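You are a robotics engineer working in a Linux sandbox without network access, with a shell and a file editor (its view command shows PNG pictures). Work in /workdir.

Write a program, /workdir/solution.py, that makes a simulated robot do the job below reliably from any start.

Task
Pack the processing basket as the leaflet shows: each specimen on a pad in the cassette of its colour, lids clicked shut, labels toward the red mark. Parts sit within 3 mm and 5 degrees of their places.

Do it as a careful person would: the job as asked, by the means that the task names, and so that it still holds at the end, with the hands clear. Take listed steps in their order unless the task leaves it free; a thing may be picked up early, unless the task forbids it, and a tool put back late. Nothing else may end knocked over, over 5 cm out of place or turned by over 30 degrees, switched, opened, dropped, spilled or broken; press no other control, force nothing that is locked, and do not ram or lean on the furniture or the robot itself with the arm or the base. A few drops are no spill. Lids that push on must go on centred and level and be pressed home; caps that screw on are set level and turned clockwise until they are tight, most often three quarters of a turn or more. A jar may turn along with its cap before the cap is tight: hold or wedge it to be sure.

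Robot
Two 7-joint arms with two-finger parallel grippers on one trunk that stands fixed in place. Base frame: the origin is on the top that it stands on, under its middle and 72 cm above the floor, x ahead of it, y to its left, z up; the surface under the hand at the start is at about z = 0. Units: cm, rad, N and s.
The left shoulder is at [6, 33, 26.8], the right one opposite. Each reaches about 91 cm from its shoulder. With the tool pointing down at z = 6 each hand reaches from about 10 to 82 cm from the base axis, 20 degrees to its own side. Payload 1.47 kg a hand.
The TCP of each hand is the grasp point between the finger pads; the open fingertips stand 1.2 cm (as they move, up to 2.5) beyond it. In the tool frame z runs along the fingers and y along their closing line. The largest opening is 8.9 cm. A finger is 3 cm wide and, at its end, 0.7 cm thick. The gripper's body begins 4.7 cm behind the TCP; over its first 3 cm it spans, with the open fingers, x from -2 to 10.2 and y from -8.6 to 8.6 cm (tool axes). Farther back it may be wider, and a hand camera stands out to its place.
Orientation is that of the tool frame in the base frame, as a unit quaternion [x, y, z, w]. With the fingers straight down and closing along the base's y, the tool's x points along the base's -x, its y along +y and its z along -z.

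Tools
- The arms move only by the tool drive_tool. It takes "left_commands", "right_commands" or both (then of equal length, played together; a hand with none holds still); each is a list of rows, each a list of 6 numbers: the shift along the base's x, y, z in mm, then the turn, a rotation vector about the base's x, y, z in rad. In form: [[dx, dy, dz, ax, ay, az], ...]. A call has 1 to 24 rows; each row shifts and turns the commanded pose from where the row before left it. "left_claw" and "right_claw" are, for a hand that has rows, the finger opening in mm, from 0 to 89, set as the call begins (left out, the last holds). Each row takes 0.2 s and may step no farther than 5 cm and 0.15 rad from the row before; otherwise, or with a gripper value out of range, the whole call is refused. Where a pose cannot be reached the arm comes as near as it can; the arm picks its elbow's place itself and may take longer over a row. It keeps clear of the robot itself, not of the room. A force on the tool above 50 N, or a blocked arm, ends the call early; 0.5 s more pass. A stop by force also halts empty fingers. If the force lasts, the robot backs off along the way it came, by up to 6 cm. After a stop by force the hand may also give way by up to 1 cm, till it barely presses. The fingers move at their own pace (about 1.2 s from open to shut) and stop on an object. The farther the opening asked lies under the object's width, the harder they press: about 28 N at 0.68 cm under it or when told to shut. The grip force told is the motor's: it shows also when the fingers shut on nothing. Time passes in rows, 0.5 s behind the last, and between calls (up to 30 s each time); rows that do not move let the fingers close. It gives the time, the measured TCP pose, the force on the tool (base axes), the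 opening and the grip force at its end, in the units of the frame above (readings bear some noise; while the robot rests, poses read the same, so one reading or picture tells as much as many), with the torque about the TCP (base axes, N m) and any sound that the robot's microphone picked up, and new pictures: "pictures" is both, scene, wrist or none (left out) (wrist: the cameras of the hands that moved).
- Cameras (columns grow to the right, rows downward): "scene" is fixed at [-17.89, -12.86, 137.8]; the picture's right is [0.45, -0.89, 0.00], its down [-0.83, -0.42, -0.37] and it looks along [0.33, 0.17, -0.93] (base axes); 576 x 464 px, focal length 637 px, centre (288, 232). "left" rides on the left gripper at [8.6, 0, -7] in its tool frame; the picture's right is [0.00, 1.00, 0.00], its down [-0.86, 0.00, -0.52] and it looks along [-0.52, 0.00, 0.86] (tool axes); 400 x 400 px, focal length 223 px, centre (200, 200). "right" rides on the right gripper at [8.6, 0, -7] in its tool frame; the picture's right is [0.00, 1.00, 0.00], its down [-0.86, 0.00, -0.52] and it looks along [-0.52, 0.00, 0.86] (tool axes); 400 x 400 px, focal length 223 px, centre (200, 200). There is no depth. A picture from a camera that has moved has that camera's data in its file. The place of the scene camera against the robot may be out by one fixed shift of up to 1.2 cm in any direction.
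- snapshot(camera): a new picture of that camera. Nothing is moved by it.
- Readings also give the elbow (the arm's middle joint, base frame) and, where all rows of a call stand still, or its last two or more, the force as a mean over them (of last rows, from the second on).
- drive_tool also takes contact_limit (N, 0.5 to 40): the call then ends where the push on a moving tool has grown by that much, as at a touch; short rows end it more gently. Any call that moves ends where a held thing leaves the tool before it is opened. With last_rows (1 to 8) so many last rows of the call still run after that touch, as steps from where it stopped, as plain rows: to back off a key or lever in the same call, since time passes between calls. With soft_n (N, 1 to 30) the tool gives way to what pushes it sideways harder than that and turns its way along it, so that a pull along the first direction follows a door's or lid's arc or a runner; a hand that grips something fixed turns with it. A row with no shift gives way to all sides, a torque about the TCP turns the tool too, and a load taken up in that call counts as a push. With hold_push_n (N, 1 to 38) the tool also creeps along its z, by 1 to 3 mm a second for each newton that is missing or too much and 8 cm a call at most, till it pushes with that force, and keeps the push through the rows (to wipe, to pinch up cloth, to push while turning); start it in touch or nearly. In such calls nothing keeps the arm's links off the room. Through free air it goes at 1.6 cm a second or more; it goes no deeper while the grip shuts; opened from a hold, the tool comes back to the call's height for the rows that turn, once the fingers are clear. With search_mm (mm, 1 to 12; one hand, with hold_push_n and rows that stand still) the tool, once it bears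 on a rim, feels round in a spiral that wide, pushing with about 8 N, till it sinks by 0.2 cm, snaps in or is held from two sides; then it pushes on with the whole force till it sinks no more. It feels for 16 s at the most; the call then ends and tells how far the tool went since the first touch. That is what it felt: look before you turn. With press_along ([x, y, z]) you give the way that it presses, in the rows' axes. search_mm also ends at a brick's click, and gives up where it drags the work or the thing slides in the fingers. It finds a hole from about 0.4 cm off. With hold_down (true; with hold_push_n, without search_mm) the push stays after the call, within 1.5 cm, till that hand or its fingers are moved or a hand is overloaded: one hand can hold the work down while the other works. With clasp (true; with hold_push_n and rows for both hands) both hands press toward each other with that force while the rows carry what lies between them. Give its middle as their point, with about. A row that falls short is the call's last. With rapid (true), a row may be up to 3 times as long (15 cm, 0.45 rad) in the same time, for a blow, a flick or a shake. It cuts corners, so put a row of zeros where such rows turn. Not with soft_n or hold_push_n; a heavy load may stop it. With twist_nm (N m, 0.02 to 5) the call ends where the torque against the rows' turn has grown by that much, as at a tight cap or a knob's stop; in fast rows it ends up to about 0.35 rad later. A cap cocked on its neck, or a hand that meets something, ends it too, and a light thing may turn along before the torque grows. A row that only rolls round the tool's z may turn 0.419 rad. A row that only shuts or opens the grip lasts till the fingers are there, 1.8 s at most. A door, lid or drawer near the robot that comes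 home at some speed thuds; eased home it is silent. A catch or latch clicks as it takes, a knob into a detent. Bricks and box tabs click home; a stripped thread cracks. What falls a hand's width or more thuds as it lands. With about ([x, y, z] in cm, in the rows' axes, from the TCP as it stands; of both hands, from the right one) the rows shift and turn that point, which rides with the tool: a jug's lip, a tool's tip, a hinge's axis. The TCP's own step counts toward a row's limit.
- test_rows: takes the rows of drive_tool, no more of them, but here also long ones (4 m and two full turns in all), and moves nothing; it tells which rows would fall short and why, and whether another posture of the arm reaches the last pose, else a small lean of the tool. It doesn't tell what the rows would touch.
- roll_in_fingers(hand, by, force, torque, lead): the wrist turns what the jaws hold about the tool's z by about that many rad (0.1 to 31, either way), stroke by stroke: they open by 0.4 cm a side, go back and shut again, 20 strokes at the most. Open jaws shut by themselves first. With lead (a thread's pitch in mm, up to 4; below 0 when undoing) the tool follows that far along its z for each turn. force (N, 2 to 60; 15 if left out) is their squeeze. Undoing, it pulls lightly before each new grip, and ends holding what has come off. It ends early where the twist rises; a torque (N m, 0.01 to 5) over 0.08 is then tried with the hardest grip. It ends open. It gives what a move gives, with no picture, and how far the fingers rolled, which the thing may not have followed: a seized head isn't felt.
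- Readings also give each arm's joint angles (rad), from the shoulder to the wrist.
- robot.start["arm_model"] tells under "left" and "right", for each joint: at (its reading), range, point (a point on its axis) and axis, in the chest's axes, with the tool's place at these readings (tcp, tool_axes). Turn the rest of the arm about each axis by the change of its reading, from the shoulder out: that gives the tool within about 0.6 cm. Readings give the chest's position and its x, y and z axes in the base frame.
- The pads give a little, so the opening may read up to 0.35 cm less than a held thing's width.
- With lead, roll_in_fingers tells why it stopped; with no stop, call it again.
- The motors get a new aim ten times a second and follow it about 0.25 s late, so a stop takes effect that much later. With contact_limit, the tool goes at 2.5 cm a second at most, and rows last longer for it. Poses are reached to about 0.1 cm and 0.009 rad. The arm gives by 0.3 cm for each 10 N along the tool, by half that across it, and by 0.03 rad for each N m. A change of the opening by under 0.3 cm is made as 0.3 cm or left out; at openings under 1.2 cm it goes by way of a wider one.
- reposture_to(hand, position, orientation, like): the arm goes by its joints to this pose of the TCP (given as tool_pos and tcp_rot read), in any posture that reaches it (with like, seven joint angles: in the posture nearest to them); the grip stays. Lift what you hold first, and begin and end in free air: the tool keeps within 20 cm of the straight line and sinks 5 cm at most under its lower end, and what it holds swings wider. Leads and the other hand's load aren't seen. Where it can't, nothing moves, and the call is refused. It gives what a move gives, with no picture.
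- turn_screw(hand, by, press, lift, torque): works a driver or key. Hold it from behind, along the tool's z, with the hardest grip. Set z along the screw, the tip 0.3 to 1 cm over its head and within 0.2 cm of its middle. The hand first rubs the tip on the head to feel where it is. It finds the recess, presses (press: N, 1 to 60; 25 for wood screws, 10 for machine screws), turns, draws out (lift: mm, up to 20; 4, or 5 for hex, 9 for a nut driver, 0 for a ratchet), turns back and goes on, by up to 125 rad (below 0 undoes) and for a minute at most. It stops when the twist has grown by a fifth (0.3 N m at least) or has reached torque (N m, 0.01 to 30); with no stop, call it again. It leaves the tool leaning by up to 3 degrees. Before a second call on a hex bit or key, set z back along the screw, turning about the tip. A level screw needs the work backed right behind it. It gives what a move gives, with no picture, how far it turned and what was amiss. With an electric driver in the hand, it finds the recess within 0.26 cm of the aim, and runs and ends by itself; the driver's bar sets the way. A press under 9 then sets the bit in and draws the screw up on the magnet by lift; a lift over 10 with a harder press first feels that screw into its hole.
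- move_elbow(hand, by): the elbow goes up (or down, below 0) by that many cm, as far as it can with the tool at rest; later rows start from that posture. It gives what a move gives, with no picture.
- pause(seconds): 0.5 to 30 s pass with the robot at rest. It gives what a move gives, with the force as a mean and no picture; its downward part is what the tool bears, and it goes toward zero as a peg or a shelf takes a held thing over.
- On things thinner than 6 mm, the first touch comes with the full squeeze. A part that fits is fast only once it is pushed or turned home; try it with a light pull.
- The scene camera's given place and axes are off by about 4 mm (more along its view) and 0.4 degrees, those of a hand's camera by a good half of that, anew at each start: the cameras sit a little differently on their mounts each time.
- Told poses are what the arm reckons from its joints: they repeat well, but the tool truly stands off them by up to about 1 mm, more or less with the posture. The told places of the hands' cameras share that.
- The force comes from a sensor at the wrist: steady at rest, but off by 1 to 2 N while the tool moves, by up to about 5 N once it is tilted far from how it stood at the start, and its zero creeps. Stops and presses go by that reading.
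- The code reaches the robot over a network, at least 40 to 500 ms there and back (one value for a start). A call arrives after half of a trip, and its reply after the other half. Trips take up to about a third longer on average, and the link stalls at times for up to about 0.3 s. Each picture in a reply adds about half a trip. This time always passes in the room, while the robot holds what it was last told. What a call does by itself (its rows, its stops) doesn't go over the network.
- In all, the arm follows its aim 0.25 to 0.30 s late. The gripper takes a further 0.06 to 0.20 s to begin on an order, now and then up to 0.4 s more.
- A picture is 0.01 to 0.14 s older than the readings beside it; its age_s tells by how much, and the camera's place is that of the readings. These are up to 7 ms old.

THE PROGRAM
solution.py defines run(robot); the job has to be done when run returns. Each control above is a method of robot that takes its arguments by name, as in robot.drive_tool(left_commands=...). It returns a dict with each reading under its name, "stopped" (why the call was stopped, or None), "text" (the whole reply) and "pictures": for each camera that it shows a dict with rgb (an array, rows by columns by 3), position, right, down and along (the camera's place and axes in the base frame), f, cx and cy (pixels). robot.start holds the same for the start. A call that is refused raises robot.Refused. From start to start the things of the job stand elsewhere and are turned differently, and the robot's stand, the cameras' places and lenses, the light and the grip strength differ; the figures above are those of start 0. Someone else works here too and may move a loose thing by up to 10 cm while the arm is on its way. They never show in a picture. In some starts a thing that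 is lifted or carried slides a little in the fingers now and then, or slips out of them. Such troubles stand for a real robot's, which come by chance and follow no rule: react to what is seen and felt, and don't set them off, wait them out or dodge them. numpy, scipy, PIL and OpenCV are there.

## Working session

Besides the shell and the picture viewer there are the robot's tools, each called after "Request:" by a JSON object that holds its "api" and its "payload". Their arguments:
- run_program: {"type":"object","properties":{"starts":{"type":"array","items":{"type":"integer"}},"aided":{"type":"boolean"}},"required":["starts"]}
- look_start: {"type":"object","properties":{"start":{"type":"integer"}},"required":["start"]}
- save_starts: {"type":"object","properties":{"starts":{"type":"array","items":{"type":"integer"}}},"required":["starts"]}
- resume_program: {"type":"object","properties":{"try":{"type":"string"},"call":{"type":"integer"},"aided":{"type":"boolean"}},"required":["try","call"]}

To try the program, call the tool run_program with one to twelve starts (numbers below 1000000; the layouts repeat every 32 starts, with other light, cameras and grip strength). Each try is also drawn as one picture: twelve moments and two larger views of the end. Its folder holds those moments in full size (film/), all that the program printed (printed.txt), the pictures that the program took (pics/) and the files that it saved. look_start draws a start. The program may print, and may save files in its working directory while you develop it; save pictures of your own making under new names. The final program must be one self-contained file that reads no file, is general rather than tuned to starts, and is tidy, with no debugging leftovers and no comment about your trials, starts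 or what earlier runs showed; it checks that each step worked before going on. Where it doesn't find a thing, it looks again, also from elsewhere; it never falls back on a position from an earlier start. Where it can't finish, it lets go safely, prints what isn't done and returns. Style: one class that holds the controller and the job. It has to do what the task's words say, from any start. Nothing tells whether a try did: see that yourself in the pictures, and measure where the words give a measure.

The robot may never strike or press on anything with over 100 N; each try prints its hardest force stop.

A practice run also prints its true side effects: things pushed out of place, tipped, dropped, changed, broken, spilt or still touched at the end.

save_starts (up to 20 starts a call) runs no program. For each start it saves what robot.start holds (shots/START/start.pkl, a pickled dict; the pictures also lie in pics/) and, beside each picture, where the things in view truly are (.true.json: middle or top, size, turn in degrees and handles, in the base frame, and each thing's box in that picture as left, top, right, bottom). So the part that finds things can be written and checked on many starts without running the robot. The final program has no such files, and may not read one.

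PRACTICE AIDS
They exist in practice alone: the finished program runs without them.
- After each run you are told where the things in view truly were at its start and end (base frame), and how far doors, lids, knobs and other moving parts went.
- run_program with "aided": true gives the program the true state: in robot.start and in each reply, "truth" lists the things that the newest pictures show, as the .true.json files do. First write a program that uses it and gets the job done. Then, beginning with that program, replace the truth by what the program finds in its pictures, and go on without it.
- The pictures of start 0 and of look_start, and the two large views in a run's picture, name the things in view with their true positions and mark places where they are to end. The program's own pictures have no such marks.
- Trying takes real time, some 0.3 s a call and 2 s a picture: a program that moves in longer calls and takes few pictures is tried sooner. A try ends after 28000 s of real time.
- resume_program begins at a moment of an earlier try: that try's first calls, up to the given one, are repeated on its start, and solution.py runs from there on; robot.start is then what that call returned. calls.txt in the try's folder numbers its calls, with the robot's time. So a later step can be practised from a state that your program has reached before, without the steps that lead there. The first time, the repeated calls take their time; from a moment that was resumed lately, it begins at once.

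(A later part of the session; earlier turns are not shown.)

```bash
cd /workdir; sed -n 1,520p dev/main.py
```

```text
"""Packs the processing basket: two tiers of cassettes, each with pad, specimen and lid, then the cover.

Lengths are in cm, angles in rad. A pose is a 4x4 matrix; a part's frame lies in the middle of its underside.
"""
from contextlib import ExitStack, contextmanager, suppress
from itertools import islice, product, tee
from types import SimpleNamespace as Record

import cv2
import numpy as np
from numpy.linalg import inv, norm
from scipy.optimize import least_squares
from scipy.spatial.transform import Rotation


def frame(shift=(0, 0, 0), turn=(0, 0, 0)):
    pose = np.eye(4)
    pose[:3, :3] = cv2.Rodrigues(np.array(turn, float))[0]
    pose[:3, 3] = shift
    return pose


def upright(x, y, z, yaw=0.0):
    return frame((x, y, z), (0, 0, yaw))


def raised(pose, dz):
    return upright(0, 0, dz) @ pose


def at_height(pose, z):
    return raised(pose, z - pose[2, 3])


def levelled(pose):
    return upright(*pose[:3, 3], yaw_of(pose))


def carry(pose, points):
    return np.asarray(points) @ pose[:3, :3].T + pose[:3, 3]


def turn_of(pose):
    return Rotation.from_matrix(pose[:3, :3]).as_rotvec()


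def yaw_of(pose):
    return np.arctan2(-pose[0, 1], pose[1, 1])


def lean_of(tool):
    return turn_of(inv(levelled(tool) @ DOWN) @ tool)


def tilt_of(pose):
    return np.arccos(min(1.0, abs(pose[2, 2])))


def apart(a, b):
    return norm(a[:2, 3] - b[:2, 3])


def best_of(matches):
    """The pose of the best among (score, pose) matches."""
    return max(matches, key=lambda match: match[0])[1]


def distinct(matches, gap):
    """The (score, pose) matches that have no better one within the gap, the best first."""
    best = []
    for score, pose in sorted(matches, key=lambda match: -match[0]):
        if all(apart(pose, other) > gap for _, other in best):
            best.append((score, pose))
    return best


def wrap(angle, period=2 * np.pi):
    return (angle + period / 2) % period - period / 2


def finger_tip(opening):
    """How far the fingertips stand beyond the TCP: the fingers swing on 5.5 cm links."""
    return np.sqrt(5.5 ** 2 - (opening / 2 - 0.89) ** 2) - 3.0


def pierce(pose, boxes, points, rays):
    """For each box and each ray from a point: at which multiples of the ray it enters and leaves the box."""
    crossings = (boxes.reshape(-1, 1, 3, 2) - carry(inv(pose), points)[..., None]) / (rays @ pose[:3, :3] + 1e-9)[..., None]
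    return crossings.min(3).max(2), crossings.max(3).min(2)


def mirrored(*boxes):
    """Boxes (x0, x1, y0, y1, z0, z1) with their mirror images in x and y."""
    return sorted({(*sorted((a * x0, a * x1)), *sorted((b * y0, b * y1)), z0, z1)
                   for x0, x1, y0, y1, z0, z1 in boxes for a in (1, -1) for b in (1, -1)})


def holes(z):
    return [(side * (1.8 + 0.95 * i), 0.95 * j, z, 0.185, 0.185)
            for side in (-1, 1) for i in range(8) for j in range(-3, 4)]


def slots(y, z):
    return [(0.4 * i - 1.8, y + 1.8 * j, z, 0.075, 0.65) for i in range(10) for j in (-1, 0, 1)]


def rack(z):
    """Floor, walls and ribs of a tier whose floor lies at z."""
    return mirrored((-9.4, 9.4, -4.15, 4.15, z - 0.3, z - 0.02), (-9.4, 9.4, 3.85, 4.15, z, z + 2.25),
                    (9.1, 9.4, -4.15, 4.15, z, z + 2.25), (1.1, 1.4, 2.65, 3.85, z, z + 1.3),
                    (6.8, 7.1, 2.65, 3.85, z, z + 1.3))


def shape(size, solids, marks=(), hull=(), cell=0.2, step=6, period=np.pi, noise=0.3):
    """solids hide what lies behind them, marks are dark (x, y, z, half x, half y), hull gives the coloured outline;
    cell and step (degrees) set the grain of the coarse search, period is the turn after which it fits again,
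    noise is the scatter of its marks or outline in pixels."""
    return Record(size=np.array(size), solids=np.array(solids), marks=np.reshape(marks, (-1, 5)),
                  hull=np.reshape(hull, (-1, 3)), cell=cell, step=np.radians(step), period=period, noise=noise)


CASSETTE_SIDE = ((3.75, 0), (3.75, 1.7), (-2.45, 1.7), (-3.75, 0.35), (-3.75, 0))
SHAPES = {
    'basket': shape((18.8, 8.3, 4.0),
                    rack(1.8) + mirrored((-0.35, 0.35, 2.35, 3.05, 1.8, 7.7), (-9.9, 9.9, -4.8, 4.8, 0, 0.6)),
                    holes(1.8), cell=0.95 / 8, step=2),
    'tier': shape((18.8, 8.3, 2.6), rack(0.3), holes(0.3), cell=0.95 / 8, step=2),
    'cover': shape((18.8, 8.3, 2.8), [(-9.4, 9.4, -4.15, 4.15, 0, 0.28), (-2, 2, -0.65, 0.65, 0.3, 2.8)], holes(0.3),
                   cell=0.95 / 8, step=2),
    'cassette': shape((5.2, 7.5, 1.7),
                      [(2.3, 2.6, -2.45, 3.75, 0, 1.7), (-2.6, -2.3, -2.45, 3.75, 0, 1.7),
                       (-2.6, 2.6, 3.45, 3.75, 0, 1.7), (-2.6, 2.6, -2.45, -2.15, 0, 1.7),
                       (-2.6, 2.6, -3.1, -2.45, 0, 1.0), (-2.6, 2.6, -3.75, 3.75, 0, 0.18)], slots(0.65, 0.2),
                      [(x, y, z) for x in (-2.6, 2.6) for y, z in CASSETTE_SIDE], period=2 * np.pi),
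    'lid': shape((5.2, 6.2, 0.6), [(-2.6, 2.6, -3.1, 3.1, 0.2, 0.58)], slots(0, 0.63), cell=0.1, step=3),
    'pad': shape((4.4, 5.4, 0.4), [(-2.2, 2.2, -2.7, 2.7, 0, 0.4)],
                 hull=[(x, y, z) for x in (-2.2, 2.2) for y in (-2.7, 2.7) for z in (0.12, 0.4)], noise=0.5),
    'specimen': shape((3.8, 3.8, 0.7), [(-1.7, 1.7, -1.7, 1.7, 0, 0.7)],
                      hull=[(1.87 * np.cos(a), 1.87 * np.sin(a), z) for a in np.arange(24) * np.pi / 12
                            for z in (0, 0.7)], step=360, period=2 * np.pi, noise=1.5),
    'upturned cassette': shape((5.2, 7.5, 1.7), [(-2.6, 2.6, -3.75, 3.75, 0, 1.7)],
                               hull=[(x, y, 1.7 - z) for x in (-2.6, 2.6) for y, z in CASSETTE_SIDE]),
    'upturned lid': shape((5.2, 6.2, 0.3), [(-2.6, 2.6, -3.1, 3.1, 0, 0.3)],
                          hull=[(x, y, 0.3) for x in (-2.6, 2.6) for y in (-3.1, 3.1)]),
}
UPTURNED = {'cassette': 'upturned cassette', 'lid': 'upturned lid'}

# Hue (typical, from, to) and saturation (from, to).
COLOURS = {'orange': (24, 8, 36, 0.5, 2), 'yellow': (48, 36, 72, 0.45, 2), 'green': (135, 75, 168, 0.22, 2),
           'teal': (191, 170, 203, 0.3, 2), 'blue': (214, 203, 240, 0.28, 2), 'red': (358, 335, 372, 0.4, 2),
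           'tan': (28, 8, 50, 0.17, 0.56)}

# across: the tool's yaw on the part; width and length of what the fingers hold; tips: fingertip height over the
# underside; room: extra opening to come down with; squeeze: opening asked under the width; rests: heights of the
# table, a tray and the part's own stand; entry: height over its place where it is still clear of the basket;
# play: height under which it has gone in; press: height of the face to press or slide it home by.
GRIPS = {
    'cassette': Record(across=np.pi / 2, width=5.2, length=7.5, tips=0.7, room=0.7, squeeze=0.7, rests=(0, 0.4),
                       entry=2.9, play=1.1, press=0.2),
    'pad': Record(across=np.pi / 2, width=4.4, length=5.4, tips=0.15, room=1.0, squeeze=0.5, rests=(0, 0.4, 1.1),
                  entry=1.3, play=0.3, press=0.4),
    'specimen': Record(across=np.pi / 2, width=3.8, length=3.8, tips=0.25, room=1.2, squeeze=0.35,
                       rests=(0, 0.4, 0.9), entry=1.3, play=0.3, press=0.7),
    'lid': Record(across=np.pi / 2, width=5.2, length=6.2, tips=0.22, room=1.0, squeeze=0.7, rests=(0, 0.4, 1.1),
                  entry=1.3, play=0.3, press=0.7),
    'tier': Record(across=0, width=8.3, length=18.8, tips=1.1, room=0.6, squeeze=0.7, rests=(0, 0.4),
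                   entry=4.6, play=3.0, press=0.3),
    'cover': Record(across=0, width=1.3, length=4.0, tips=1.1, room=1.4, squeeze=0.7, rests=(0, 0.4),
                    entry=2.0, play=0.7, press=2.8),
    'upturned cassette': Record(across=np.pi / 2, width=5.2, length=7.5, tips=0.7, room=1.0, squeeze=0.7,
                                rests=(0, 0.4), press=1.7),
    'upturned lid': Record(across=np.pi / 2, width=5.2, length=6.2, tips=0.05, room=1.0, squeeze=0.7,
                           rests=(0, 0.4, 1.1), press=0.3),
}
INLAYS = ('pad', 'specimen')
PLATES = ('tier', 'cover')

# The leaflet's steps: kind, colour, and x and z of the place in the basket, whose red mark lies at -y.
# For what goes into or onto a cassette, z counts from that cassette's underside.
LEAFLET = [step
           for floor, colours, plate in ((1.8, ('yellow', 'green'), ('tier', None, 0, 4.0)),
                                         (4.3, ('blue', 'orange'), ('cover', None, 0, 6.6)))
           for step in [(kind, {'pad': 'teal', 'lid': None}.get(kind, colour), x, z)
                        for kind, z in (('cassette', floor), ('pad', 0.27), ('specimen', 0.67), ('lid', 1.4))
                        for colour, x in zip(colours, (-4.1, 4.1))] + [plate]]
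CAVITY_Y = 0.65

HANDS = ('left', 'right')
DOWN = frame(turn=(0, np.pi, 0))
FLANK = ((0.7, 0), (1.1, 2.5), (1.5, 3.6), (2, 4.3), (2.6, 4.9), (3.2, 5.5), (3.8, 5.8))  # finger's back: out, up
NUDGES = [(0, 0)] + [(0.085 * ring * np.sin(a), 0.085 * ring * np.cos(a))
                     for ring in (1, 2, 3) for half in np.arange(3 * ring) * np.pi / 3 / ring
                     for a in (half, half + np.pi)]
TRAVEL_Z = 13.0
BENCH = ((-31, 35), (-65, 43))  # the part of the table that is worked on: x and y about the middle between the trays
LEVEL = (1.0, 1.0, 0.06, 0.004, 0.004, 0.1)  # slack of a fit for what stands level at a known height
LOOSE = (1.0, 1.0, 0.6, 0.1, 0.1, 0.1)
ASKEW = (1.0, 1.0, 1.0, 0.3, 0.3, 0.3)


def part(kind, colour=None, pose=np.eye(4), astray=False, stuck=False):
    """astray: it may lie at any height and slant near the pose; stuck: it has to be taken away from there;
    lost: it was not found there; spots: where each hand could put it down; around: the loose parts next to it."""
    return Record(kind=kind, colour=colour, shape=SHAPES[kind], pose=pose, astray=astray, stuck=stuck, lost=False,
                  spots={}, around=[])


def traced(item):
    """A part as it is best fitted: by its marks if it has any, or else by its coloured outline."""
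    return [part(item.kind, None if len(item.shape.marks) else item.colour)]


def guises(kind, colour, pose=np.eye(4)):
    """The part right way up and, if it then looks different, upside down."""
    return [part(kind, colour, pose)] + ([part(UPTURNED[kind], colour or 'white', pose)] if kind in UPTURNED else [])


class Setback(Exception):
    """A step did not work."""


class BasketPacker:
    def __init__(self, robot):
        self.robot = robot
        self.state = dict(robot.start)
        self.arms = robot.start['arm_model']
        self.aim = {hand: self.tool(hand) for hand in HANDS}
        self.mount = {hand: np.eye(4) for hand in HANDS}
        self.parked = set()
        self.barred = {hand: [] for hand in HANDS}
        self.held = None                # the part in the fingers; its pose is in the tool frame
        self.clicked = False            # whether the part last taken has snapped home
        self.bench = None
        self.basket = None
        self.packed = [part('basket')]  # poses in the basket's frame, from the bottom up
        self.sightings = []             # loose parts as last seen
        self.tray_yaw = 0.0

    # ------------------------------------------------------------------ kinematics

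    @staticmethod
    def other(hand):
        return HANDS[hand == 'left']

    def tool(self, hand):
        return frame(self.state[hand + '_tool_pos'], Rotation.from_quat(self.state[hand + '_tcp_rot']).as_rotvec())

    def width(self, hand):
        return self.state[hand + '_width']

    def joints(self, hand):
        return np.array(self.state[hand + '_joint angles'])

    def polar(self, hand, pose):
        """Distance and bearing of a pose from the hand's shoulder."""
        x, y = pose[:2, 3] - self.arms[hand]['point'][0][:2]
        return np.hypot(x, y), np.arctan2(y, x)

    def outward(self, hand, distance, bearing, z):
        """The tool pointing down at a place about the shoulder, its camera away from it."""
        x, y, _ = self.arms[hand]['point'][0]
        return upright(x, y, z, bearing) @ upright(distance, 0, 0, np.pi) @ DOWN

    def twist(self, hand, pose):
        return wrap(yaw_of(pose) - self.polar(hand, pose)[1] - np.pi)

    def roll_sense(self, hand):
        arm = self.arms[hand]
        return -np.sign(np.dot(arm['axis'][6], arm['tool_axes'][2]))

    def forward(self, hand, joints):
        arm = self.arms[hand]
        link, points, axes = frame(self.state['chest position']), [], []
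        for point, axis, angle in zip(arm['point'], arm['axis'], joints - arm['at']):
            points.append(carry(link, point))
            axes.append(link[:3, :3] @ axis)
            link = link @ frame(point, np.multiply(axis, angle)) @ frame(np.negative(point))
        tool = frame(arm['tcp'])
        tool[:3, :3] = np.transpose(arm['tool_axes'])
        return link @ tool, np.array(points), np.array(axes)

    def inverse(self, hand, pose, joints):
        """Joint angles for the pose near the given ones, or None. The elbow is drawn inward near the walls and
        where the arm is folded tight; with the wrist turned over it goes to the side that spares the forearm's roll."""
        low, high = np.transpose(self.arms[hand]['range']) + [[0.02], [-0.02]]
        joints, wrist = np.clip(joints, low, high), self.wrist(joints)
        distance, bearing = self.polar(hand, pose)
        aside = upright(0, 0, 0, bearing)[:3, 1] * (wrist or -1) * self.roll_sense(hand)
        for count in range(40):
            tool, points, axes = self.forward(hand, joints)
            offset = (points[3] - points[0]) @ aside
            lack = 10 - distance / 9 - offset if wrist else max(self.bulge(hand, points, axes), 22 - distance - offset)
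            error = np.r_[(pose - tool)[:3, 3] / 30, turn_of(pose @ inv(tool)), lack / 30]
            if abs(error[:6]).max() < 2e-3:
                return joints
            elbow = np.cross(axes, points[3] - points) @ aside * (np.arange(7) < 3) * (count < 7 and lack != 0)
            jacobian = np.c_[np.cross(axes, tool[:3, 3] - points) / 30, axes, elbow / 30].T
            for _ in range(2):
                step = jacobian.T @ np.linalg.solve(jacobian @ jacobian.T + 1e-4 * np.eye(7), error)
                jacobian = jacobian * ~((joints <= low) & (step < 0) | (joints >= high) & (step > 0))
            joints = np.clip(joints + step / max(1, 2 * abs(step).max()), low, high)
        return None

    def posture(self, hand, pose, wrist):
        """Joint angles with the elbow up, or None. wrist is 0 for the usual posture and 1 or -1 for those
        with the wrist turned over, which reach closer to the shoulder."""
        sense, (distance, bearing) = self.roll_sense(hand), self.polar(hand, pose)
        aside = wrist * min(distance / 13, 2.6)
        seed = (aside - sense * bearing, -0.5 * abs(wrist), -aside, 2.3, 2.6 * wrist, -0.8 if wrist else 0.8)
        roll = wrap(sense * (yaw_of(pose) - yaw_of(self.forward(hand, np.r_[seed, 0])[0])))
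        for last in (roll, -roll)[:1 + (abs(roll) > 2.7)]:
            joints = self.inverse(hand, pose, seed + (last,))
            if joints is not None and self.wrist(joints) == wrist:
                return joints
        return None

    @staticmethod
    def wrist(joints):
        return int(np.sign(joints[4])) if joints[5] < 0 else 0

    def plans(self, hand, poses):
        """(strain, joint angles at the first pose) for each posture that serves all the poses, the easiest first.
        The wrist never turns over with a part in the fingers."""
        plans, now = [], self.wrist(self.joints(hand))
        for wrist in (now,) if self.held else (0, 1, -1):
            postures = [self.posture(hand, pose, wrist) for pose in poses]
            if all(joints is not None for joints in postures):
                strain = max(3 * abs(np.sin(joints[4] - 2.6 * wrist)) + 3 * max(0, 1.2 - joints[3])
                             + 4 * (abs(joints[0]) > 2.9) + (abs(joints[6]) > 2.9)
                             + self.bulge(hand, *self.forward(hand, joints)[1:]) / 3 for joints in postures)
                plans.append((strain + 0.8 * abs(wrist) + 0.2 * (wrist != now), postures[0]))
        return sorted(plans, key=lambda plan: plan[0])

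    def overhang(self, pose, points=((0, 0, 0), (10, 0, -6))):
        """How far points in a frame, or else the tool and its camera, stand out beyond the trays toward the walls."""
        return max(0, (carry(inv(self.bench) @ pose, points)[:, :2] - (40, 43)).max())

    def bulge(self, hand, points, axes):
        """The overhang of the elbow's housing, which sits on the arm's outer side."""
        return self.overhang(np.eye(4), [points[3] + 6.5 * self.roll_sense(hand) * axes[3]])

    def crowding(self, hand, pose):
        """How near the tool comes to the robot's body, the table and the walls; its camera is best on the robot's side."""
        own, other = (self.arms[side]['point'][0][:2] for side in (hand, self.other(hand)))
        back, camera = carry(pose, [(0, y, -8.5) for y in (0, -3, 3)])[:, :2], carry(pose, (10, 0, -6))[:2]
        lowest = carry(pose, [(x, y, -4.7) for x, y in ((10, -3), (10, 3), (-3, -7), (-3, 7))])[:, 2].min()
        room = min(norm(camera - post) for post in ((0, 0), own))
        if min(norm(back - own, axis=1).min() - 12.9, norm(back[0] - other) - 18, room - 9, lowest - 2.5) < 0 \
                or pose[2, 2] > -0.6:
            return np.inf
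        return ((max(0, 17 - room) + max(0, 28 - norm(back[0] - other))) / 2 + max(0, norm(back[0] - own) - 45) / 6
                + self.overhang(pose) / 2 + norm(camera) / 50 + 6 * tilt_of(pose) ** 2)

    def strain(self, hand, *poses):
        """How awkward it is for the hand to serve the poses with one posture."""
        crowding = sum(self.crowding(hand, pose) for pose in poses)
        plans = crowding < np.inf and self.plans(hand, poses)
        return crowding + plans[0][0] if plans else np.inf

    # ------------------------------------------------------------------ motion

    @staticmethod
    def between(start, goal, step=3.5):
        """Poses along a straight line."""
        shift, turn = (goal - start)[:3, 3], turn_of(goal @ inv(start))
        count = max(1, int(np.ceil(max(norm(shift) / step, norm(turn) / 0.14))))
        return [frame(start[:3, 3] + shift * k, turn * k) @ frame(turn=turn_of(start))
                for k in np.arange(1, count + 1) / count]

    def rows(self, hand, path):
        return [np.r_[(b - a)[:3, 3] * 10, turn_of(b @ inv(a))].tolist() for a, b in zip([self.aim[hand]] + path, path)]

    def arrive(self, hand, reply, goal):
        """Takes in the reply to a move; False if it ended early."""
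        self.state.update(reply)
        self.clicked |= 'snap' in (reply.get('heard') or '')
        self.parked.discard(hand)
        whole = not reply['stopped'] and 'short' not in reply['text']
        self.aim[hand] = goal if whole and goal is not None else self.tool(hand)
        self.check_hold(hand)
        return whole

    def drive(self, hand, path, **options):
        for first in range(0, len(path), 24):
            piece = path[first:first + 24]
            reply = self.robot.drive_tool(**{hand + '_commands': self.rows(hand, piece)}, **options)
            if not self.arrive(hand, reply, None if 'hold_push_n' in options else piece[-1]):
                return False
        return True

    def move(self, hand, *goals, step=3.5):
        path = [pose for a, b in zip((self.aim[hand], *goals), goals) for pose in self.between(a, b, step)]
        if not self.drive(hand, path + path[-1:]) and self.state['stopped']:
            raise Setback(f'the {hand} hand was stopped on its way')

    def feel(self, hand, goal, step=0.15, force=3):
        """Moves slowly to the goal; True if something is touched before, twice at the same place."""
        touched = None
        while not self.drive(hand, self.between(self.aim[hand], goal, step), contact_limit=force):
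            left = norm((goal - self.tool(hand))[:3, 3])
            if touched is not None and left > touched - 0.15:
                return True
            touched = left
        return False

    def set_opening(self, hand, opening):
        if abs(self.width(hand) - min(8.9, opening)) > 0.15:
            self.drive(hand, [self.aim[hand]], **{hand + '_claw': min(89.0, opening * 10)})

    def reachable(self, hand, path):
        return not path or 'fall short' not in self.robot.test_rows(**{hand + '_commands': self.rows(hand, path)})['text']

    def swing(self, hand, joints, goal=None):
        """Goes straight by the joints; False if that is refused or was blocked before."""
        if any(norm((joints - barred)[:6]) < 0.2 for barred in self.barred[hand]):
            return False
        goal = self.forward(hand, joints)[0] if goal is None else goal
        try:
            reply = self.robot.reposture_to(hand=hand, position=goal[:3, 3].tolist(), like=joints.tolist(),
                                            orientation=Rotation.from_matrix(goal[:3, :3]).as_quat().tolist())
        except self.robot.Refused:
            return False
        before = self.joints(hand)
        if not self.arrive(hand, reply, goal):
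            if 'blocked' in reply['text']:
                self.barred[hand].append(joints)
                self.swing(hand, before)
            raise Setback(f'the {hand} hand was stopped on its way')
        return True

    def route(self, hand, start, end, depth=4):
        """Joint angles to pass between two postures, so that the tool neither tips nor sinks on its way."""
        poses = [self.forward(hand, joints)[0] for joints in np.linspace(start, end, 5)]
        course = np.array([(*lean_of(pose), pose[2, 3]) for pose in poses])
        even = np.linspace(course[0], course[-1], 5)
        if depth and (norm((course - even)[:, :3], axis=1).max() > (0.025 if self.held else 0.1)
                      or course[:, 3].min() < even[:, 3].min() - 0.5):
            level = at_height(levelled(poses[2]), max(course[2, 3], even[2, 3])) @ DOWN @ frame(turn=even[2, :3])
            if (middle := self.inverse(hand, level, (start + end) / 2)) is not None:
                return self.route(hand, start, middle, depth - 1) + [middle] + self.route(hand, middle, end, depth - 1)
        return []

    def glide(self, hand, joints, goal=None):
        return all(self.swing(hand, way) for way in self.route(hand, self.joints(hand), joints)) \
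            and self.swing(hand, joints, goal)

    def turn_wrist(self, hand, wrist):
        """Changes the wrist's posture in small steps near the shoulder, where the tool has room to swing."""
        while (now := self.wrist(self.joints(hand))) != wrist:
            gate = self.outward(hand, 22, np.clip(self.polar(hand, self.aim[hand])[1], -0.4, 0.4), TRAVEL_Z + 3)
            ends = [self.posture(hand, gate, side) for side in (now, 0 if now else wrist)]
            if not (self.glide(hand, ends[0]) and all(self.swing(hand, joints) for joints in np.linspace(*ends, 4)[1:])):
                return False
        return True

    def stand_off(self, hand, joints):
        """For a posture that leans or is close to the shoulder, goes to an upright one in which the hand can turn."""
        pose = self.forward(hand, joints)[0]
        distance, bearing = self.polar(hand, pose)
        if distance < 20 or tilt_of(pose) > 0.3:
            clear = self.outward(hand, np.clip(distance, 23, 52), bearing, pose[2, 3])
            if (joints := self.inverse(hand, clear @ upright(0, 0, 0, -self.twist(hand, pose)), joints)) is not None:
                self.glide(hand, joints)

    def above(self, pose, least=0):
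        """The tool drawn back along its axis until it is clear of everything."""
        height = TRAVEL_Z + 5 * tilt_of(pose) + 2 * bool(self.held and self.held.kind in PLATES)
        return pose @ upright(0, 0, -max(least, (height - pose[2, 3]) / np.cos(tilt_of(pose))))

    def centred(self, hand, pose):
        """The tool, turned as it is, at the position of a pose."""
        return frame((pose - self.aim[hand])[:3, 3]) @ self.aim[hand]

    def rise(self, hand, least=0):
        goal = self.above(self.aim[hand], least)
        if goal[2, 3] > self.aim[hand][2, 3] + 0.2:
            self.move(hand, goal)

    def travel(self, hand, goal, then=(), later=()):
        """Goes to a pose above everything, in a posture that also serves for the poses that follow then and later."""
        for _, joints in self.plans(hand, [goal, *then, *later]):
            self.rise(hand)
            if abs(joints - self.joints(hand))[4:].max() > 0.8:
                self.stand_off(hand, self.joints(hand))
                if not self.turn_wrist(hand, self.wrist(joints)):
                    continue
                self.stand_off(hand, joints)
            if self.glide(hand, joints, goal) and self.reachable(hand, list(then)):
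                return True
        return False

    def park(self, hand):
        """Takes the hand as far to its own side as the walls allow."""
        if hand not in self.parked:
            side = 1 if hand == 'left' else -1
            self.travel(hand, min((self.outward(hand, 26, side * bearing, 30) for bearing in np.arange(0.5, -0.6, -0.1)),
                                  key=self.overhang))
            self.parked.add(hand)

    def make_way(self, hand):
        self.park(self.other(hand))

    # ------------------------------------------------------------------ pictures

    def look(self, camera):
        """A white-balanced picture with maps of its dark marks and its colours."""
        picture = self.robot.snapshot(camera=camera)['pictures'][camera]
        rgb = picture['rgb'].astype('f4') + 1
        level = rgb.mean(2)
        rgb /= np.median((rgb / level[..., None])[(level > 45) & (level < 235)], 0)
        rgb = cv2.GaussianBlur(rgb, (0, 0), 0.5)
        grey = rgb.mean(2)
        band = cv2.GaussianBlur(grey, (0, 0), 3) - grey
        dark = band / np.sqrt(cv2.GaussianBlur(band ** 2, (0, 0), 5) + (2 + 0.03 * grey) ** 2)
        pale = cv2.morphologyEx(np.log(rgb.min(2) + 10), cv2.MORPH_OPEN, np.ones((13, 13)))
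        maps = {'grey': grey, 'dark': np.clip(dark, -1.5, 1.5), 'white': np.maximum(2.5 * (pale - np.median(pale)), 0)}
        hue, saturation, value = cv2.split(cv2.cvtColor(cv2.GaussianBlur(rgb, (0, 0), 0.6), cv2.COLOR_RGB2HSV))
        for name, (_, low, high, least, most) in COLOURS.items():
            vivid = np.clip(np.minimum(saturation - least, most - saturation) * 10 + 0.5, 0, 1)
            maps[name] = ((hue - low) % 360 < high - low) * (value > 22) * vivid
```

```bash
cd /workdir; sed -n 520,960p dev/main.py
```

```text
            maps[name] = ((hue - low) % 360 < high - low) * (value > 22) * vivid
        axes = np.transpose([picture['right'], picture['down'], picture['along']])
        told = frame(picture['position'], Rotation.from_matrix(axes).as_rotvec())
        lens = np.array([[picture['f'], 0, picture['cx'] - 0.5], [0, picture['f'], picture['cy'] - 0.5], [0, 0, 1]])
        view = Record(rgb=rgb, maps=maps, told=told, eye=told, lens=lens)
        if camera in HANDS:
            half, tip = self.width(camera) / 2, finger_tip(self.width(camera))
            fingers = mirrored((-1.5, 1.5, half - 0.1, half + 1.1, tip - 5, tip), (-2, 2, half + 0.4, 8, -6, tip - 3.2))
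            view.eye, view.tool = told @ self.mount[camera], self.tool(camera)
            view.gripper = np.array(fingers + [(-2, 6.8, -9, 9, -9, -6.6)])
        return view

    @staticmethod
    def project(view, points):
        seen = carry(inv(view.eye), points) @ view.lens.T
        return seen[..., :2] / np.maximum(seen[..., 2:], 1e-3)

    def sample(self, view, image, points):
        pixels = self.project(view, points).astype('f4').reshape(len(points), -1, 2)
        return cv2.remap(image, pixels, None, cv2.INTER_LINEAR).reshape(points.shape[:-1])

    def visible(self, view, points, parts):
        """Which points lie in the picture, hidden neither by the parts nor by the gripper."""
        pixels = self.project(view, points)
        seen = ((pixels > 3) & (pixels < np.array(view.rgb.shape[1::-1]) - 4)).all(1)
        for pose, boxes in [(p.pose, p.shape.solids) for p in parts] + [(view.tool, view.gripper)]:
            enter, leave = pierce(pose, boxes, points, view.eye[:3, 3] - points)
            seen &= ~((enter < leave) & (leave > 0.004) & (enter < 1)).any(0)
        return seen

    @staticmethod
    def placed(parts, pose):
        return [Record(**{**vars(p), 'pose': pose @ p.pose}) for p in parts]

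    @staticmethod
    def template(parts, cell):
        """The look of a stack of parts from above: weights on the picture's maps, each at its height."""
        nx, ny = np.ceil((parts[0].shape.size[:2] / 2 + 0.9) / cell).astype(int)
        grid = np.dstack(np.meshgrid(np.arange(-nx, nx + 1) * cell, np.arange(-ny, ny + 1) * cell, 0))
        open_above, layers = np.ones(grid.shape[:2], bool), {}
        for p in reversed(parts):
            x, y, _ = np.moveaxis(carry(inv(p.pose), grid + [0, 0, p.pose[2, 3]]), 2, 0)
            length, breadth, height = p.shape.size
            ring = p.kind == 'specimen'
            outside = np.hypot(x, y) - length / 2 if ring else np.maximum(abs(x) - length / 2, abs(y) - breadth / 2)
            if len(p.shape.marks) and cell < 0.15:
                ink = sum(np.clip((hx - abs(x - mx)) / cell + 0.5, 0, 1) * np.clip((hy - abs(y - my)) / cell + 0.5, 0, 1)
                          for mx, my, _, hx, hy in p.shape.marks)
                plate = open_above & (outside < (0 if p.kind == 'lid' else -0.4))
                if (ink * plate).sum() > 1:
                    key = 'dark', round(p.pose[2, 3] + p.shape.marks[0, 2], 1)
                    layers[key] = layers.get(key, 0) + (ink - ink[plate].mean()) * plate
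            around = (outside > 0.3) & (outside < 0.9)
            for colour, low, high in ((p.colour, -0.45, 0), ('tan', -9, -0.5)) if ring else ((p.colour, -9, 0),):
                inside = open_above & (low < outside) & (outside < high)
                if colour and inside.sum() * cell ** 2 > 3:
                    key = colour, round(p.pose[2, 3] + 0.7 * height, 1)
                    layers[key] = layers.get(key, 0) + (inside / inside.sum() - around / around.sum()) * 4 / cell ** 2
            open_above &= outside > 0
        total = sum(weights[weights > 0].sum() for weights in layers.values())
        return [(name, z, (weights / total).astype('f4')) for (name, z), weights in layers.items()]

    def search(self, views, parts, guess, radius, spread, count=1):
        """The best (score, pose) matches within radius and spread (rad) of the guess, in its plane.
        A narrow search is always fine enough to show holes and slots."""
        base = parts[0].shape
        cell, step = np.array([base.cell, base.step]) / (2 if radius < 2 and base.cell > 0.15 else 1)
        layers, reach, gap = self.template(parts, cell), int(radius / cell), 0.8 * base.size[:2].min()
        ny, nx = np.array(layers[0][2].shape) // 2 + reach
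        matches = []
        for turn in np.arange(-int(spread / step), int(spread / step) + 1) * step:
            pose, scores = guess @ upright(0, 0, 0, turn), 0
            for name, z, weights in layers:
                plane = pose @ [[cell, 0, -nx * cell], [0, cell, -ny * cell], [0, 0, z], [0, 0, 1]]
                flat = sum(cv2.warpPerspective(view.maps[name], view.lens @ (inv(view.eye) @ plane)[:3],
                                               (2 * nx + 1, 2 * ny + 1), flags=cv2.INTER_LINEAR | cv2.WARP_INVERSE_MAP)
                           for view in views)
                scores = scores + cv2.matchTemplate(flat, weights, cv2.TM_CCORR) / len(views)
            for _ in range(count):
                _, score, _, (u, v) = cv2.minMaxLoc(scores)
                matches.append((score, pose @ upright((u - reach) * cell, (v - reach) * cell, 0)))
                cv2.circle(scores, (u, v), int(gap / cell), -9, -1)
        return distinct(matches, gap)[:count]

    @staticmethod
    def tint(colour, against=None):
        """Weights on red, green and blue that show a colour and ignore grey and the colour against which it lies."""
        def chroma(name):
            rgb = cv2.cvtColor(np.float32([[[COLOURS[name][0], 1, 1]]]), cv2.COLOR_HSV2RGB)[0, 0]
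            return (rgb - rgb.mean()) / norm(rgb - rgb.mean())
        if colour == 'white':
            return np.full(3, 1 / 3, 'f4')
        weights = chroma(colour)
        if against:
            weights = weights - max(0, weights @ chroma(against)) * chroma(against)
        return weights / (weights @ chroma(colour))

    def outline(self, view, p):
        """Points on a part's outline as the camera sees it, with the directions across and along it."""
        corners = carry(p.pose, p.shape.hull)
        ring = corners[cv2.convexHull(self.project(view, corners).astype('f4'), returnPoints=False)[:, 0]]
        points, along = [], []
        for a, b in zip(ring, np.roll(ring, -1, 0)):
            count = int(norm(b - a) / 0.42)
            points += [a + (b - a) * (k + 0.5) / count for k in range(count)]
            along += [(b - a) / norm(b - a)] * count
        points, along = np.reshape(points, (-1, 3)), np.reshape(along, (-1, 3))
        across = np.cross(along, points - view.eye[:3, 3])
        across *= (np.sign(((points - corners.mean(0)) * across).sum(1)) / norm(across, axis=1))[:, None]
        return points, across, 0.12 * along

    def probe(self, view, image, points, across, along, half, span):
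        """Scans across marks of a given half width, or across outlines (half = 0).

        Each row holds the expected point, the pixel where it was found, the picture's direction across it and a weight.
        """
        offsets = np.linspace(-span, span, 21)

        def profile(shift):
            lines = points[:, None] + across[:, None] * (offsets + shift)[:, None]
            return self.sample(view, image, lines[:, :, None] + along[:, None, None] * [[-1], [0], [1]]).mean(2)

        if half:
            light = profile(half + 0.07) + profile(-half - 0.07)
            contrast = (light - profile(half - 0.07) - profile(0.07 - half)) / (light.mean(1, keepdims=True) + 10)
        else:
            inner = profile(-0.06)
            contrast = (inner - profile(0.06)) / (abs(np.percentile(inner, 75)) + 15)
        peak = contrast.argmax(1).clip(1, len(offsets) - 2)
        before, top, after = (contrast[np.arange(len(points)), peak + k] for k in (-1, 0, 1))
        nudge = np.clip((after - before) / (4 * top - 2 * before - 2 * after + 1e-6), -1, 1)
        found = points + across * (offsets[peak] + nudge * span / 10)[:, None]
        pixels = self.project(view, found)
        tangent = self.project(view, found + 0.1 * along) - pixels
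        weight = (top >= np.maximum(before, after)) * (top > 0.05) * np.clip(top / max(np.median(top), 0.1), 0, 1)
        return np.c_[points, pixels, tangent[:, ::-1] * [1, -1] / norm(tangent, axis=1)[:, None], weight]

    def measure(self, view, parts, span, around, against):
        """Probes the outline of a single coloured part, or else the parts' visible marks."""
        rows = [np.zeros((0, 8))]
        for p in parts:
            marks = p.shape.marks
            if parts[0].colour:
                points, across, along = self.outline(view, p)
                seen = self.visible(view, points + 0.05 * across, around)
                if seen.any():
                    rows.append(self.probe(view, view.rgb @ self.tint(p.colour, against), points[seen], across[seen],
                                           along[seen], 0, span))
            elif len(marks):
                points = carry(p.pose, marks[:, :3])
                for axis in (0, 1):
                    half, across = marks[0, 3 + axis], p.pose[None, :3, axis]
                    along = p.pose[None, :3, 1 - axis] * marks[0, 4 - axis] / 2
                    seen = np.all([self.visible(view, points + side * across * (half + 0.08), parts + around)
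                                   for side in (1, -1)], 0)
                    if seen.any():
                        rows.append(self.probe(view, view.maps['grey'], points[seen], across, along, half,
                                               min(span, 2.5 * half)))
        return np.vstack(rows)

    def fit(self, views, parts, pose, slack, around=(), against=None):
        """Refines a pose by robust least squares; slack is how far it may shift and turn in its own axes.

        The result has the pose, and the count and share of the probes that agree with it.
        """
        rough = parts[0].kind == 'specimen'
        noise, slack = parts[0].shape.noise, np.r_[slack, 0.03 if rough else 1e-5]
        slack[3:] *= (0.2, 0.2, 0.01, 1) if rough else 1
        start, change = pose, np.zeros(7)
        for span in (0.5, 0.35, 0.2, 0.2) if parts[0].colour else (0.28, 0.2):
            found = [self.measure(view, self.placed(parts, pose), span, list(around), against) for view in views]
            local = [carry(inv(pose), rows[:, :3]) for rows in found]
            weight = np.concatenate([rows[:, 7] for rows in found])

            def errors(x):
                moved = start @ frame(x[:3], x[3:6]) @ np.diag([1 + x[6], 1 + x[6], 1, 1])
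                return np.concatenate([((self.project(view, carry(moved, points)) - rows[:, 3:5]) * rows[:, 5:7]).sum(1)
                                       for view, points, rows in zip(views, local, found)])

            for width in np.maximum((12 * span, 5 * span, 0), 2 * noise):
                error = errors(change)
                slopes = np.array([errors(change + step) - error for step in 1e-4 * np.eye(7)]) / 1e-4
                trust = weight / (1 + (error / width) ** 2) / (3 * noise ** 2)
                change = change - np.linalg.solve(slopes * trust @ slopes.T + np.diag(slack ** -2.0),
                                                  slopes * trust @ error + change / slack ** 2)
            pose = start @ frame(change[:3], change[3:6])
        agree = (weight > 0) & (abs(errors(change)) < 2.5 * noise)
        return Record(pose=pose, count=agree.sum(), probes=len(agree), share=agree.sum() / max(len(agree), 12))

    def lock(self, views, parts, pose, slack, around=(), against=None):
        """A fit that has not slipped by a row of holes or slots: it moves on while a neighbouring one is better."""
        best = self.fit(views, parts, pose, slack, around, against)
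        pitch = 0.4 if parts[0].kind in ('cassette', 'lid') else 0.95
        for _ in range(4 if parts[0].colour is None and best.share > 0.4 else 0):
            fits = [self.fit(views, parts, best.pose @ upright(x * pitch, y * pitch, 0), slack, around)
                    for x, y in ((1, 0), (-1, 0), (0, 1), (0, -1))]
            rival = max(fits, key=lambda fit: 3 * fit.count - 2 * fit.probes)
            if 3 * (rival.count - best.count) <= 2 * (rival.probes - best.probes):
                break
            best = rival
        return best

    # ------------------------------------------------------------------ finding things

    def looks_right(self, view, item, pose):
        """Tells apart the things whose marks or outlines are alike."""
        def mean(image, points):
            return self.sample(view, image, carry(pose, points)).mean()

        if item.kind == 'specimen':
            rim, (low, high) = item.shape.hull[1::2], COLOURS[item.colour][1:3]
            ink = np.float32([[[mean(channel, rim) for channel in cv2.split(view.rgb)]]])
            return low < cv2.cvtColor(ink, cv2.COLOR_RGB2HSV)[0, 0, 0] < high \
                and mean(view.maps['tan'], rim * (0.5, 0.5, 1)) > 0.4
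        if item.kind == 'lid':
            return sum(mean(view.maps[colour], item.shape.marks[:, :3]) for colour in COLOURS.keys() - {'tan'}) < 0.5
        if item.kind in PLATES:
            handle = mean(view.maps['grey'], [(x, y, 2.6) for x in (-1.2, 0, 1.2) for y in (-0.2, 0.2)])
            plate = mean(view.maps['grey'], [(x, y, 0.3) for x in (-4.2, -3.2, 3.2, 4.2) for y in (-1.4, 1.4)])
            return (handle < 0.6 * plate) == (item.kind == 'cover')
        if item.kind in UPTURNED.values():
            face = [(x, y, item.shape.size[2]) for x, y in product(np.linspace(-1.7, 1.7, 13), repeat=2)]
            darker, lighter = np.percentile(self.sample(view, view.maps['grey'], carry(pose, face)), (20, 80))
            return darker > 0.87 * lighter and mean(view.maps[item.colour], face) > 0.3
        return True

    def in_basket(self, pose):
        return self.basket is not None and (abs(carry(inv(self.basket), pose[:3, 3])[:2]) < (9, 4)).all()

    def detect(self, view, item, centre, radius):
        """Poses of parts like this one that lie flat within radius of a point on the table, the surest first."""
        if item.kind in PLATES + ('basket',):
            floor = [part('tier')]
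            matches = [match for z in ((0.8, 1.5, 2.2) if item.kind == 'basket' else (0.3,))
                       for match in self.search([view], floor, upright(*centre, z), radius, np.pi / 2, 4)]
            fits = [(score, self.lock([view], floor, pose, LOOSE[:3] + (0.03, 0.03, 0.1)))
                    for score, pose in matches if score > 0.3]
            poses = [pose for _, pose in distinct([(3 * fit.count - 2 * fit.probes, fit.pose) for score, fit in fits
                                                   if max(score, fit.share) > 0.75 and fit.count > 40], 8)]
            if item.kind == 'basket':
                return [raised(pose, -1.5) for pose in sorted(poses, key=lambda pose: -pose[2, 3])
                        if self.looks_right(view, floor[0], pose)]
        else:
            guess = upright(*centre, GRIPS[item.kind].rests[-1], self.tray_yaw)
            matches = self.search([view], [part(item.kind, item.colour)], guess, radius, np.pi / 2, 5)
            poses = [pose for score, pose in matches if score > {'lid': 0.85, 'specimen': 0.42}.get(item.kind, 0.6)]
        return [pose for pose in poses if self.looks_right(view, item, pose) and not self.in_basket(pose)]

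    def stations(self, kind):
        """Hands and poses to look over the bench from, first where this kind most likely lies."""
        tray = {'basket': -5, 'cassette': 24, 'tier': 24, 'cover': 24}.get(kind, -34)
        for x, y in sorted(product((9, -5), (24, -5, -34, -55)), key=lambda spot: abs(spot[1] - tray)):
            spot = self.bench @ upright(x, y, 0)
            hand = min(HANDS, key=lambda hand: self.polar(hand, spot)[0])
            distance, bearing = self.polar(hand, spot)
            if distance < 45:
                yield hand, self.outward(hand, max(distance + 8, 22), bearing, 28)
            else:
                yield hand, self.outward(hand, min(distance - 4, 64), bearing, 24) @ upright(0, 0, 0, 2.8)

    def survey(self, kind, colour):
        """Yields loose parts of one kind: first those seen before, then what shows from one station after another."""
        def known():
            while match := next((p for p in self.sightings if (p.kind, p.colour) == (kind, colour)), None):
                self.sightings = [p for p in self.sightings if p is not match]
                yield match

        yield from known()
        for model, (hand, station) in product([part(kind, colour)] + guises(kind, colour), self.stations(kind)):
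            self.make_way(hand)
            if self.overhang(station) < 3 and self.travel(hand, station):
                view = self.look(hand)
                poses = self.detect(view, model, carry(view.tool, (-4, 0, 0))[:2], 30)
                self.sightings += [part(kind, colour, pose, model.kind != kind) for pose in poses
                                   if ((inv(self.bench) @ pose)[:2, 3] < (32, 52)).all()]
                yield from known()

    def confirm(self, views, item, pose, slack=LOOSE):
        """The fit of a loose part near a pose, or None if the views do not bear it out."""
        alone, around = [part(item.kind, item.colour)], self.placed(self.packed, self.basket)
        poses = [pose, pose @ upright(0, 0, 0, np.pi)][:1 + ('cassette' in item.kind)]
        if item.kind == 'cassette':  # its slots lie off its middle, away from the label
            poses += [self.fit(views, alone, guess, slack, around).pose for guess in poses]
            poses = [best_of(self.search(views, alone, guess, 0.8, 0.11)[0] for guess in poses)]
        fit = max((self.lock(views, traced(item), guess, slack, around) for guess in poses), key=lambda fit: fit.count)
        lowest = 1.4 if self.in_basket(fit.pose) else -0.4
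        sound = fit.share > (0.88 if item.kind in PLATES else 0.75) and fit.count > 18 and lowest < fit.pose[2, 3] < 9
        return fit if sound and self.looks_right(views[0], item, fit.pose) else None

    def recognise(self, views, item):
        """The fit of a part that still lies about as it was last seen, or None."""
        _, pose = self.search(views, [part(item.kind, item.colour)], item.pose, 2, 0.15)[0]
        return self.confirm(views, item, pose) if apart(pose, item.pose) < 1.8 else None

    def inspect(self, view, item):
        """Updates a loose part's pose from a close view: as it was last seen, or else lying flat nearby."""
        fit = self.recognise([view], item)
        if not fit:
            poses = sorted(self.detect(view, item, item.pose[:2, 3], 13), key=lambda pose: apart(pose, item.pose))
            fit = next(filter(None, (self.confirm([view], item, pose) for pose in poses)), None)
        if fit:
            item.pose = self.resting(item, fit.pose)
            self.sightings = [p for p in self.sightings if p.kind != item.kind or apart(p.pose, item.pose) > 2]
        return bool(fit)

    def seek(self, views, item):
        """The fit of a part at any height and slant near its pose, or None; like parts that lie as before don't count."""
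        packed = self.placed(self.packed, self.basket)
        others = [p.pose for p in packed + self.sightings
                  if (p.kind, p.colour) == (item.kind, item.colour) and apart(p.pose, item.pose) < 17
                  and (fit := self.recognise(views, p)) and abs((fit.pose - p.pose)[2, 3]) < 0.3]
        alone, half = [part(item.kind, item.colour)], item.shape.size[:2].min() / 2

        def is_new(pose):
            return all(apart(pose, other) > 3 for other in others) \
                and all(apart(pose, p.pose) > 1 or (pose - p.pose)[2, 3] > 0.3 for p in packed if p.kind == item.kind)

        for slant, ways in ((0, 1), (0.27, 6), (0.55, 12), (0.85, 16)):
            planes = [frame((*item.pose[:2, 3], z), slant * np.array([np.cos(a), np.sin(a), 0]))
                      @ upright(0, 0, 0, self.tray_yaw)
                      for z in np.arange(0.2 + half * np.sin(slant), 9 if apart(item.pose, self.basket) < 20 else 4, 0.8)
                      for a in np.arange(ways) * 2 * np.pi / ways]
            matches = [(score, pose) for plane in planes for score, pose in self.search(views, alone, plane, 10, np.pi / 2, 3)
                       if score > 0.25 and is_new(pose)]
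            fits = [fit for _, pose in sorted(matches, key=lambda match: -match[0])[:8]
                    if (fit := self.confirm(views, item, pose, ASKEW)) and is_new(fit.pose)]
            if fits:
                return max(fits, key=lambda fit: fit.count / (15 + apart(fit.pose, item.pose)))
        return None

    def neighbours(self, views, item):
        """The loose parts that lie within a finger's room of this one, the nearest first."""
        found = []
        for kind, colour in dict.fromkeys(step[:2] for step in LEAFLET[len(self.packed) - 1:]):
            model, half = part(kind, colour), SHAPES[kind].size[:2] / 2
            for pose in self.detect(views[0], model, item.pose[:2, 3], half.max() + 7):
                if (fit := self.confirm(views, model, pose)) and apart(fit.pose, item.pose) > 2:
                    gap = norm(np.maximum(abs(inv(fit.pose) @ item.pose)[:2, 3] - half, 0))
                    if gap < item.shape.size[:2].max() / 2 + 2:
                        found.append((gap, part(kind, colour, fit.pose, stuck=True)))
        return [p for _, p in sorted(found, key=lambda entry: entry[0])]

    def view_pairs(self, item, z, back):
        """Yields a hand with two views of the place of a part, then likewise from the other side."""
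        ways = [(hand, upright(*item.pose[:2, 3], z, yaw_of(self.aim[hand]) + turn) @ DOWN @ upright(-back, 0, 0))
                for hand in HANDS for turn in np.arange(8) * np.pi / 4]
        ways = sorted(((self.strain(*way) + 2 * (way[0] in self.parked), *way) for way in ways), key=lambda way: way[0])
        behind = next(way for way in ways if abs(wrap(yaw_of(way[2]) - yaw_of(ways[0][2]))) > 2)
        for strain, hand, pose in (ways[0], behind):
            self.make_way(hand)
            stops = (pose @ upright(0, side, 0) for side in (4, -4, 0, 8, -8) if strain < np.inf)
            if views := list(islice((self.look(hand) for stop in stops if self.travel(hand, stop)), 2)):
                yield hand, views

    def examine(self, item):
        """Updates the pose of a part that is astray; if it is found upside down, its kind says so."""
        for z, back in ((16, 2), (TRAVEL_Z, 6)):
            for guise, pairs in zip(guises(item.kind, item.colour, item.pose), tee(self.view_pairs(item, z, back))):
                for item.hand, views in pairs:
                    if fit := self.seek(views, guise):
                        item.kind, item.colour, item.shape = guise.kind, guise.colour, guise.shape
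                        item.pose = self.resting(item, fit.pose)
                        item.around = [] if self.in_basket(item.pose) else self.neighbours(views, item)
                        return True
        item.lost = True
        return False

    def track_basket(self, view, around=(), wide=True, heights=(0,)):
        """Updates the basket's pose from a view; False if it does not show."""
        for radius, spread in ((1.5, 0.08), (13, np.pi / 2))[:1 + wide]:
            pose = best_of(self.search([view], self.packed, at_height(levelled(self.basket), z), radius, spread)[0]
                           for z in heights)
            fit = self.lock([view], self.packed, pose, LEVEL, around)
            if fit.share > 0.7 and fit.count > 15:
                self.basket = fit.pose
                return True
        return False

    def find_bench(self):
        """Lays a frame between the tray of the pads and that of the cassettes, with y toward the latter.
        A tray that the scene camera does not show is looked for in front of its arm."""
        view = self.look('scene')

        def middle(hand, kind, colours):
            spots = [pose[:2, 3] for colour in colours
                     for pose in self.detect(view, part(kind, colour), (45, 0), 60)[:4 // len(colours)]]
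            return np.median(spots or [self.outward(hand, 18, 0, 0)[:2, 3]], 0)

        right, left = middle('right', 'pad', ['teal']), middle('left', 'cassette', ['yellow', 'blue', 'orange'])
        self.bench = upright(*(left + right) / 2, 0, np.arctan2(right[0] - left[0], left[1] - right[1]))
        self.tray_yaw = yaw_of(self.bench) - np.pi / 2

    def find_basket(self):
        for seen in self.survey('basket', None):
            self.basket = seen.pose
            if all(self.calibrate(hand) for hand in HANDS[::-1]):
                return
            self.basket, self.mount = None, {hand: np.eye(4) for hand in HANDS}
        raise Setback('the basket was not found')

    def calibrate(self, hand):
        """Circles over the basket to learn how the camera sits on the hand, and on which side the red mark is."""
        self.make_way(hand)
        self.set_opening(hand, 8.9)
        for _ in range(4):
            views, poses = [], []
            distance, bearing = self.polar(hand, self.basket)
            for twist in np.radians((-135, -45, 45, 135)):
                if self.travel(hand, self.outward(hand, distance, bearing, TRAVEL_Z) @ upright(0, 0, 0, -twist)):
                    view = self.look(hand)
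                    if not self.track_basket(view, heights=np.linspace(-1.5, 1.5, 11)):
                        break
                    views.append(view)
                    poses.append(self.fit([view], self.packed, self.basket, LOOSE).pose)
                    if apart(poses[0], poses[-1]) > 2.5:
                        break
            if len(views) > 2 and self.solve_mount(hand, views, poses):
                return self.read_mark(views)
        return False

    def solve_mount(self, hand, views, poses):
        corners = [(x, y, 1.8) for x in (-6, 6) for y in (-3, 3)]

        def errors(x):
            true = carry(upright(x[6], x[7], 0, x[8]), corners)
            seen = [carry(view.told @ frame(x[:3], x[3:6]) @ inv(view.eye) @ pose, corners)
                    for view, pose in zip(views, poses)]
            return np.r_[np.ravel(seen - true) / 0.06, x[:3] / (0.2, 0.2, 0.45), x[3:6] / 0.004]

        solution = least_squares(errors, np.r_[np.zeros(6), self.basket[:2, 3], yaw_of(self.basket)])
        if np.sqrt(np.mean(solution.fun ** 2)) > 1.5:
            return False
        x = solution.x
        self.mount[hand], self.basket = frame(x[:3], x[3:6]), upright(x[6], x[7], 0, x[8])
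        for view in views:
            view.eye = view.told @ self.mount[hand]
        return True

    def read_mark(self, views):
        """Turns the basket's frame so that the red mark lies at -y."""
        strip = [(x, -y, 0.7) for x in np.linspace(-1.8, 1.8, 9) for y in (4.3, 4.5, 4.7)]
```

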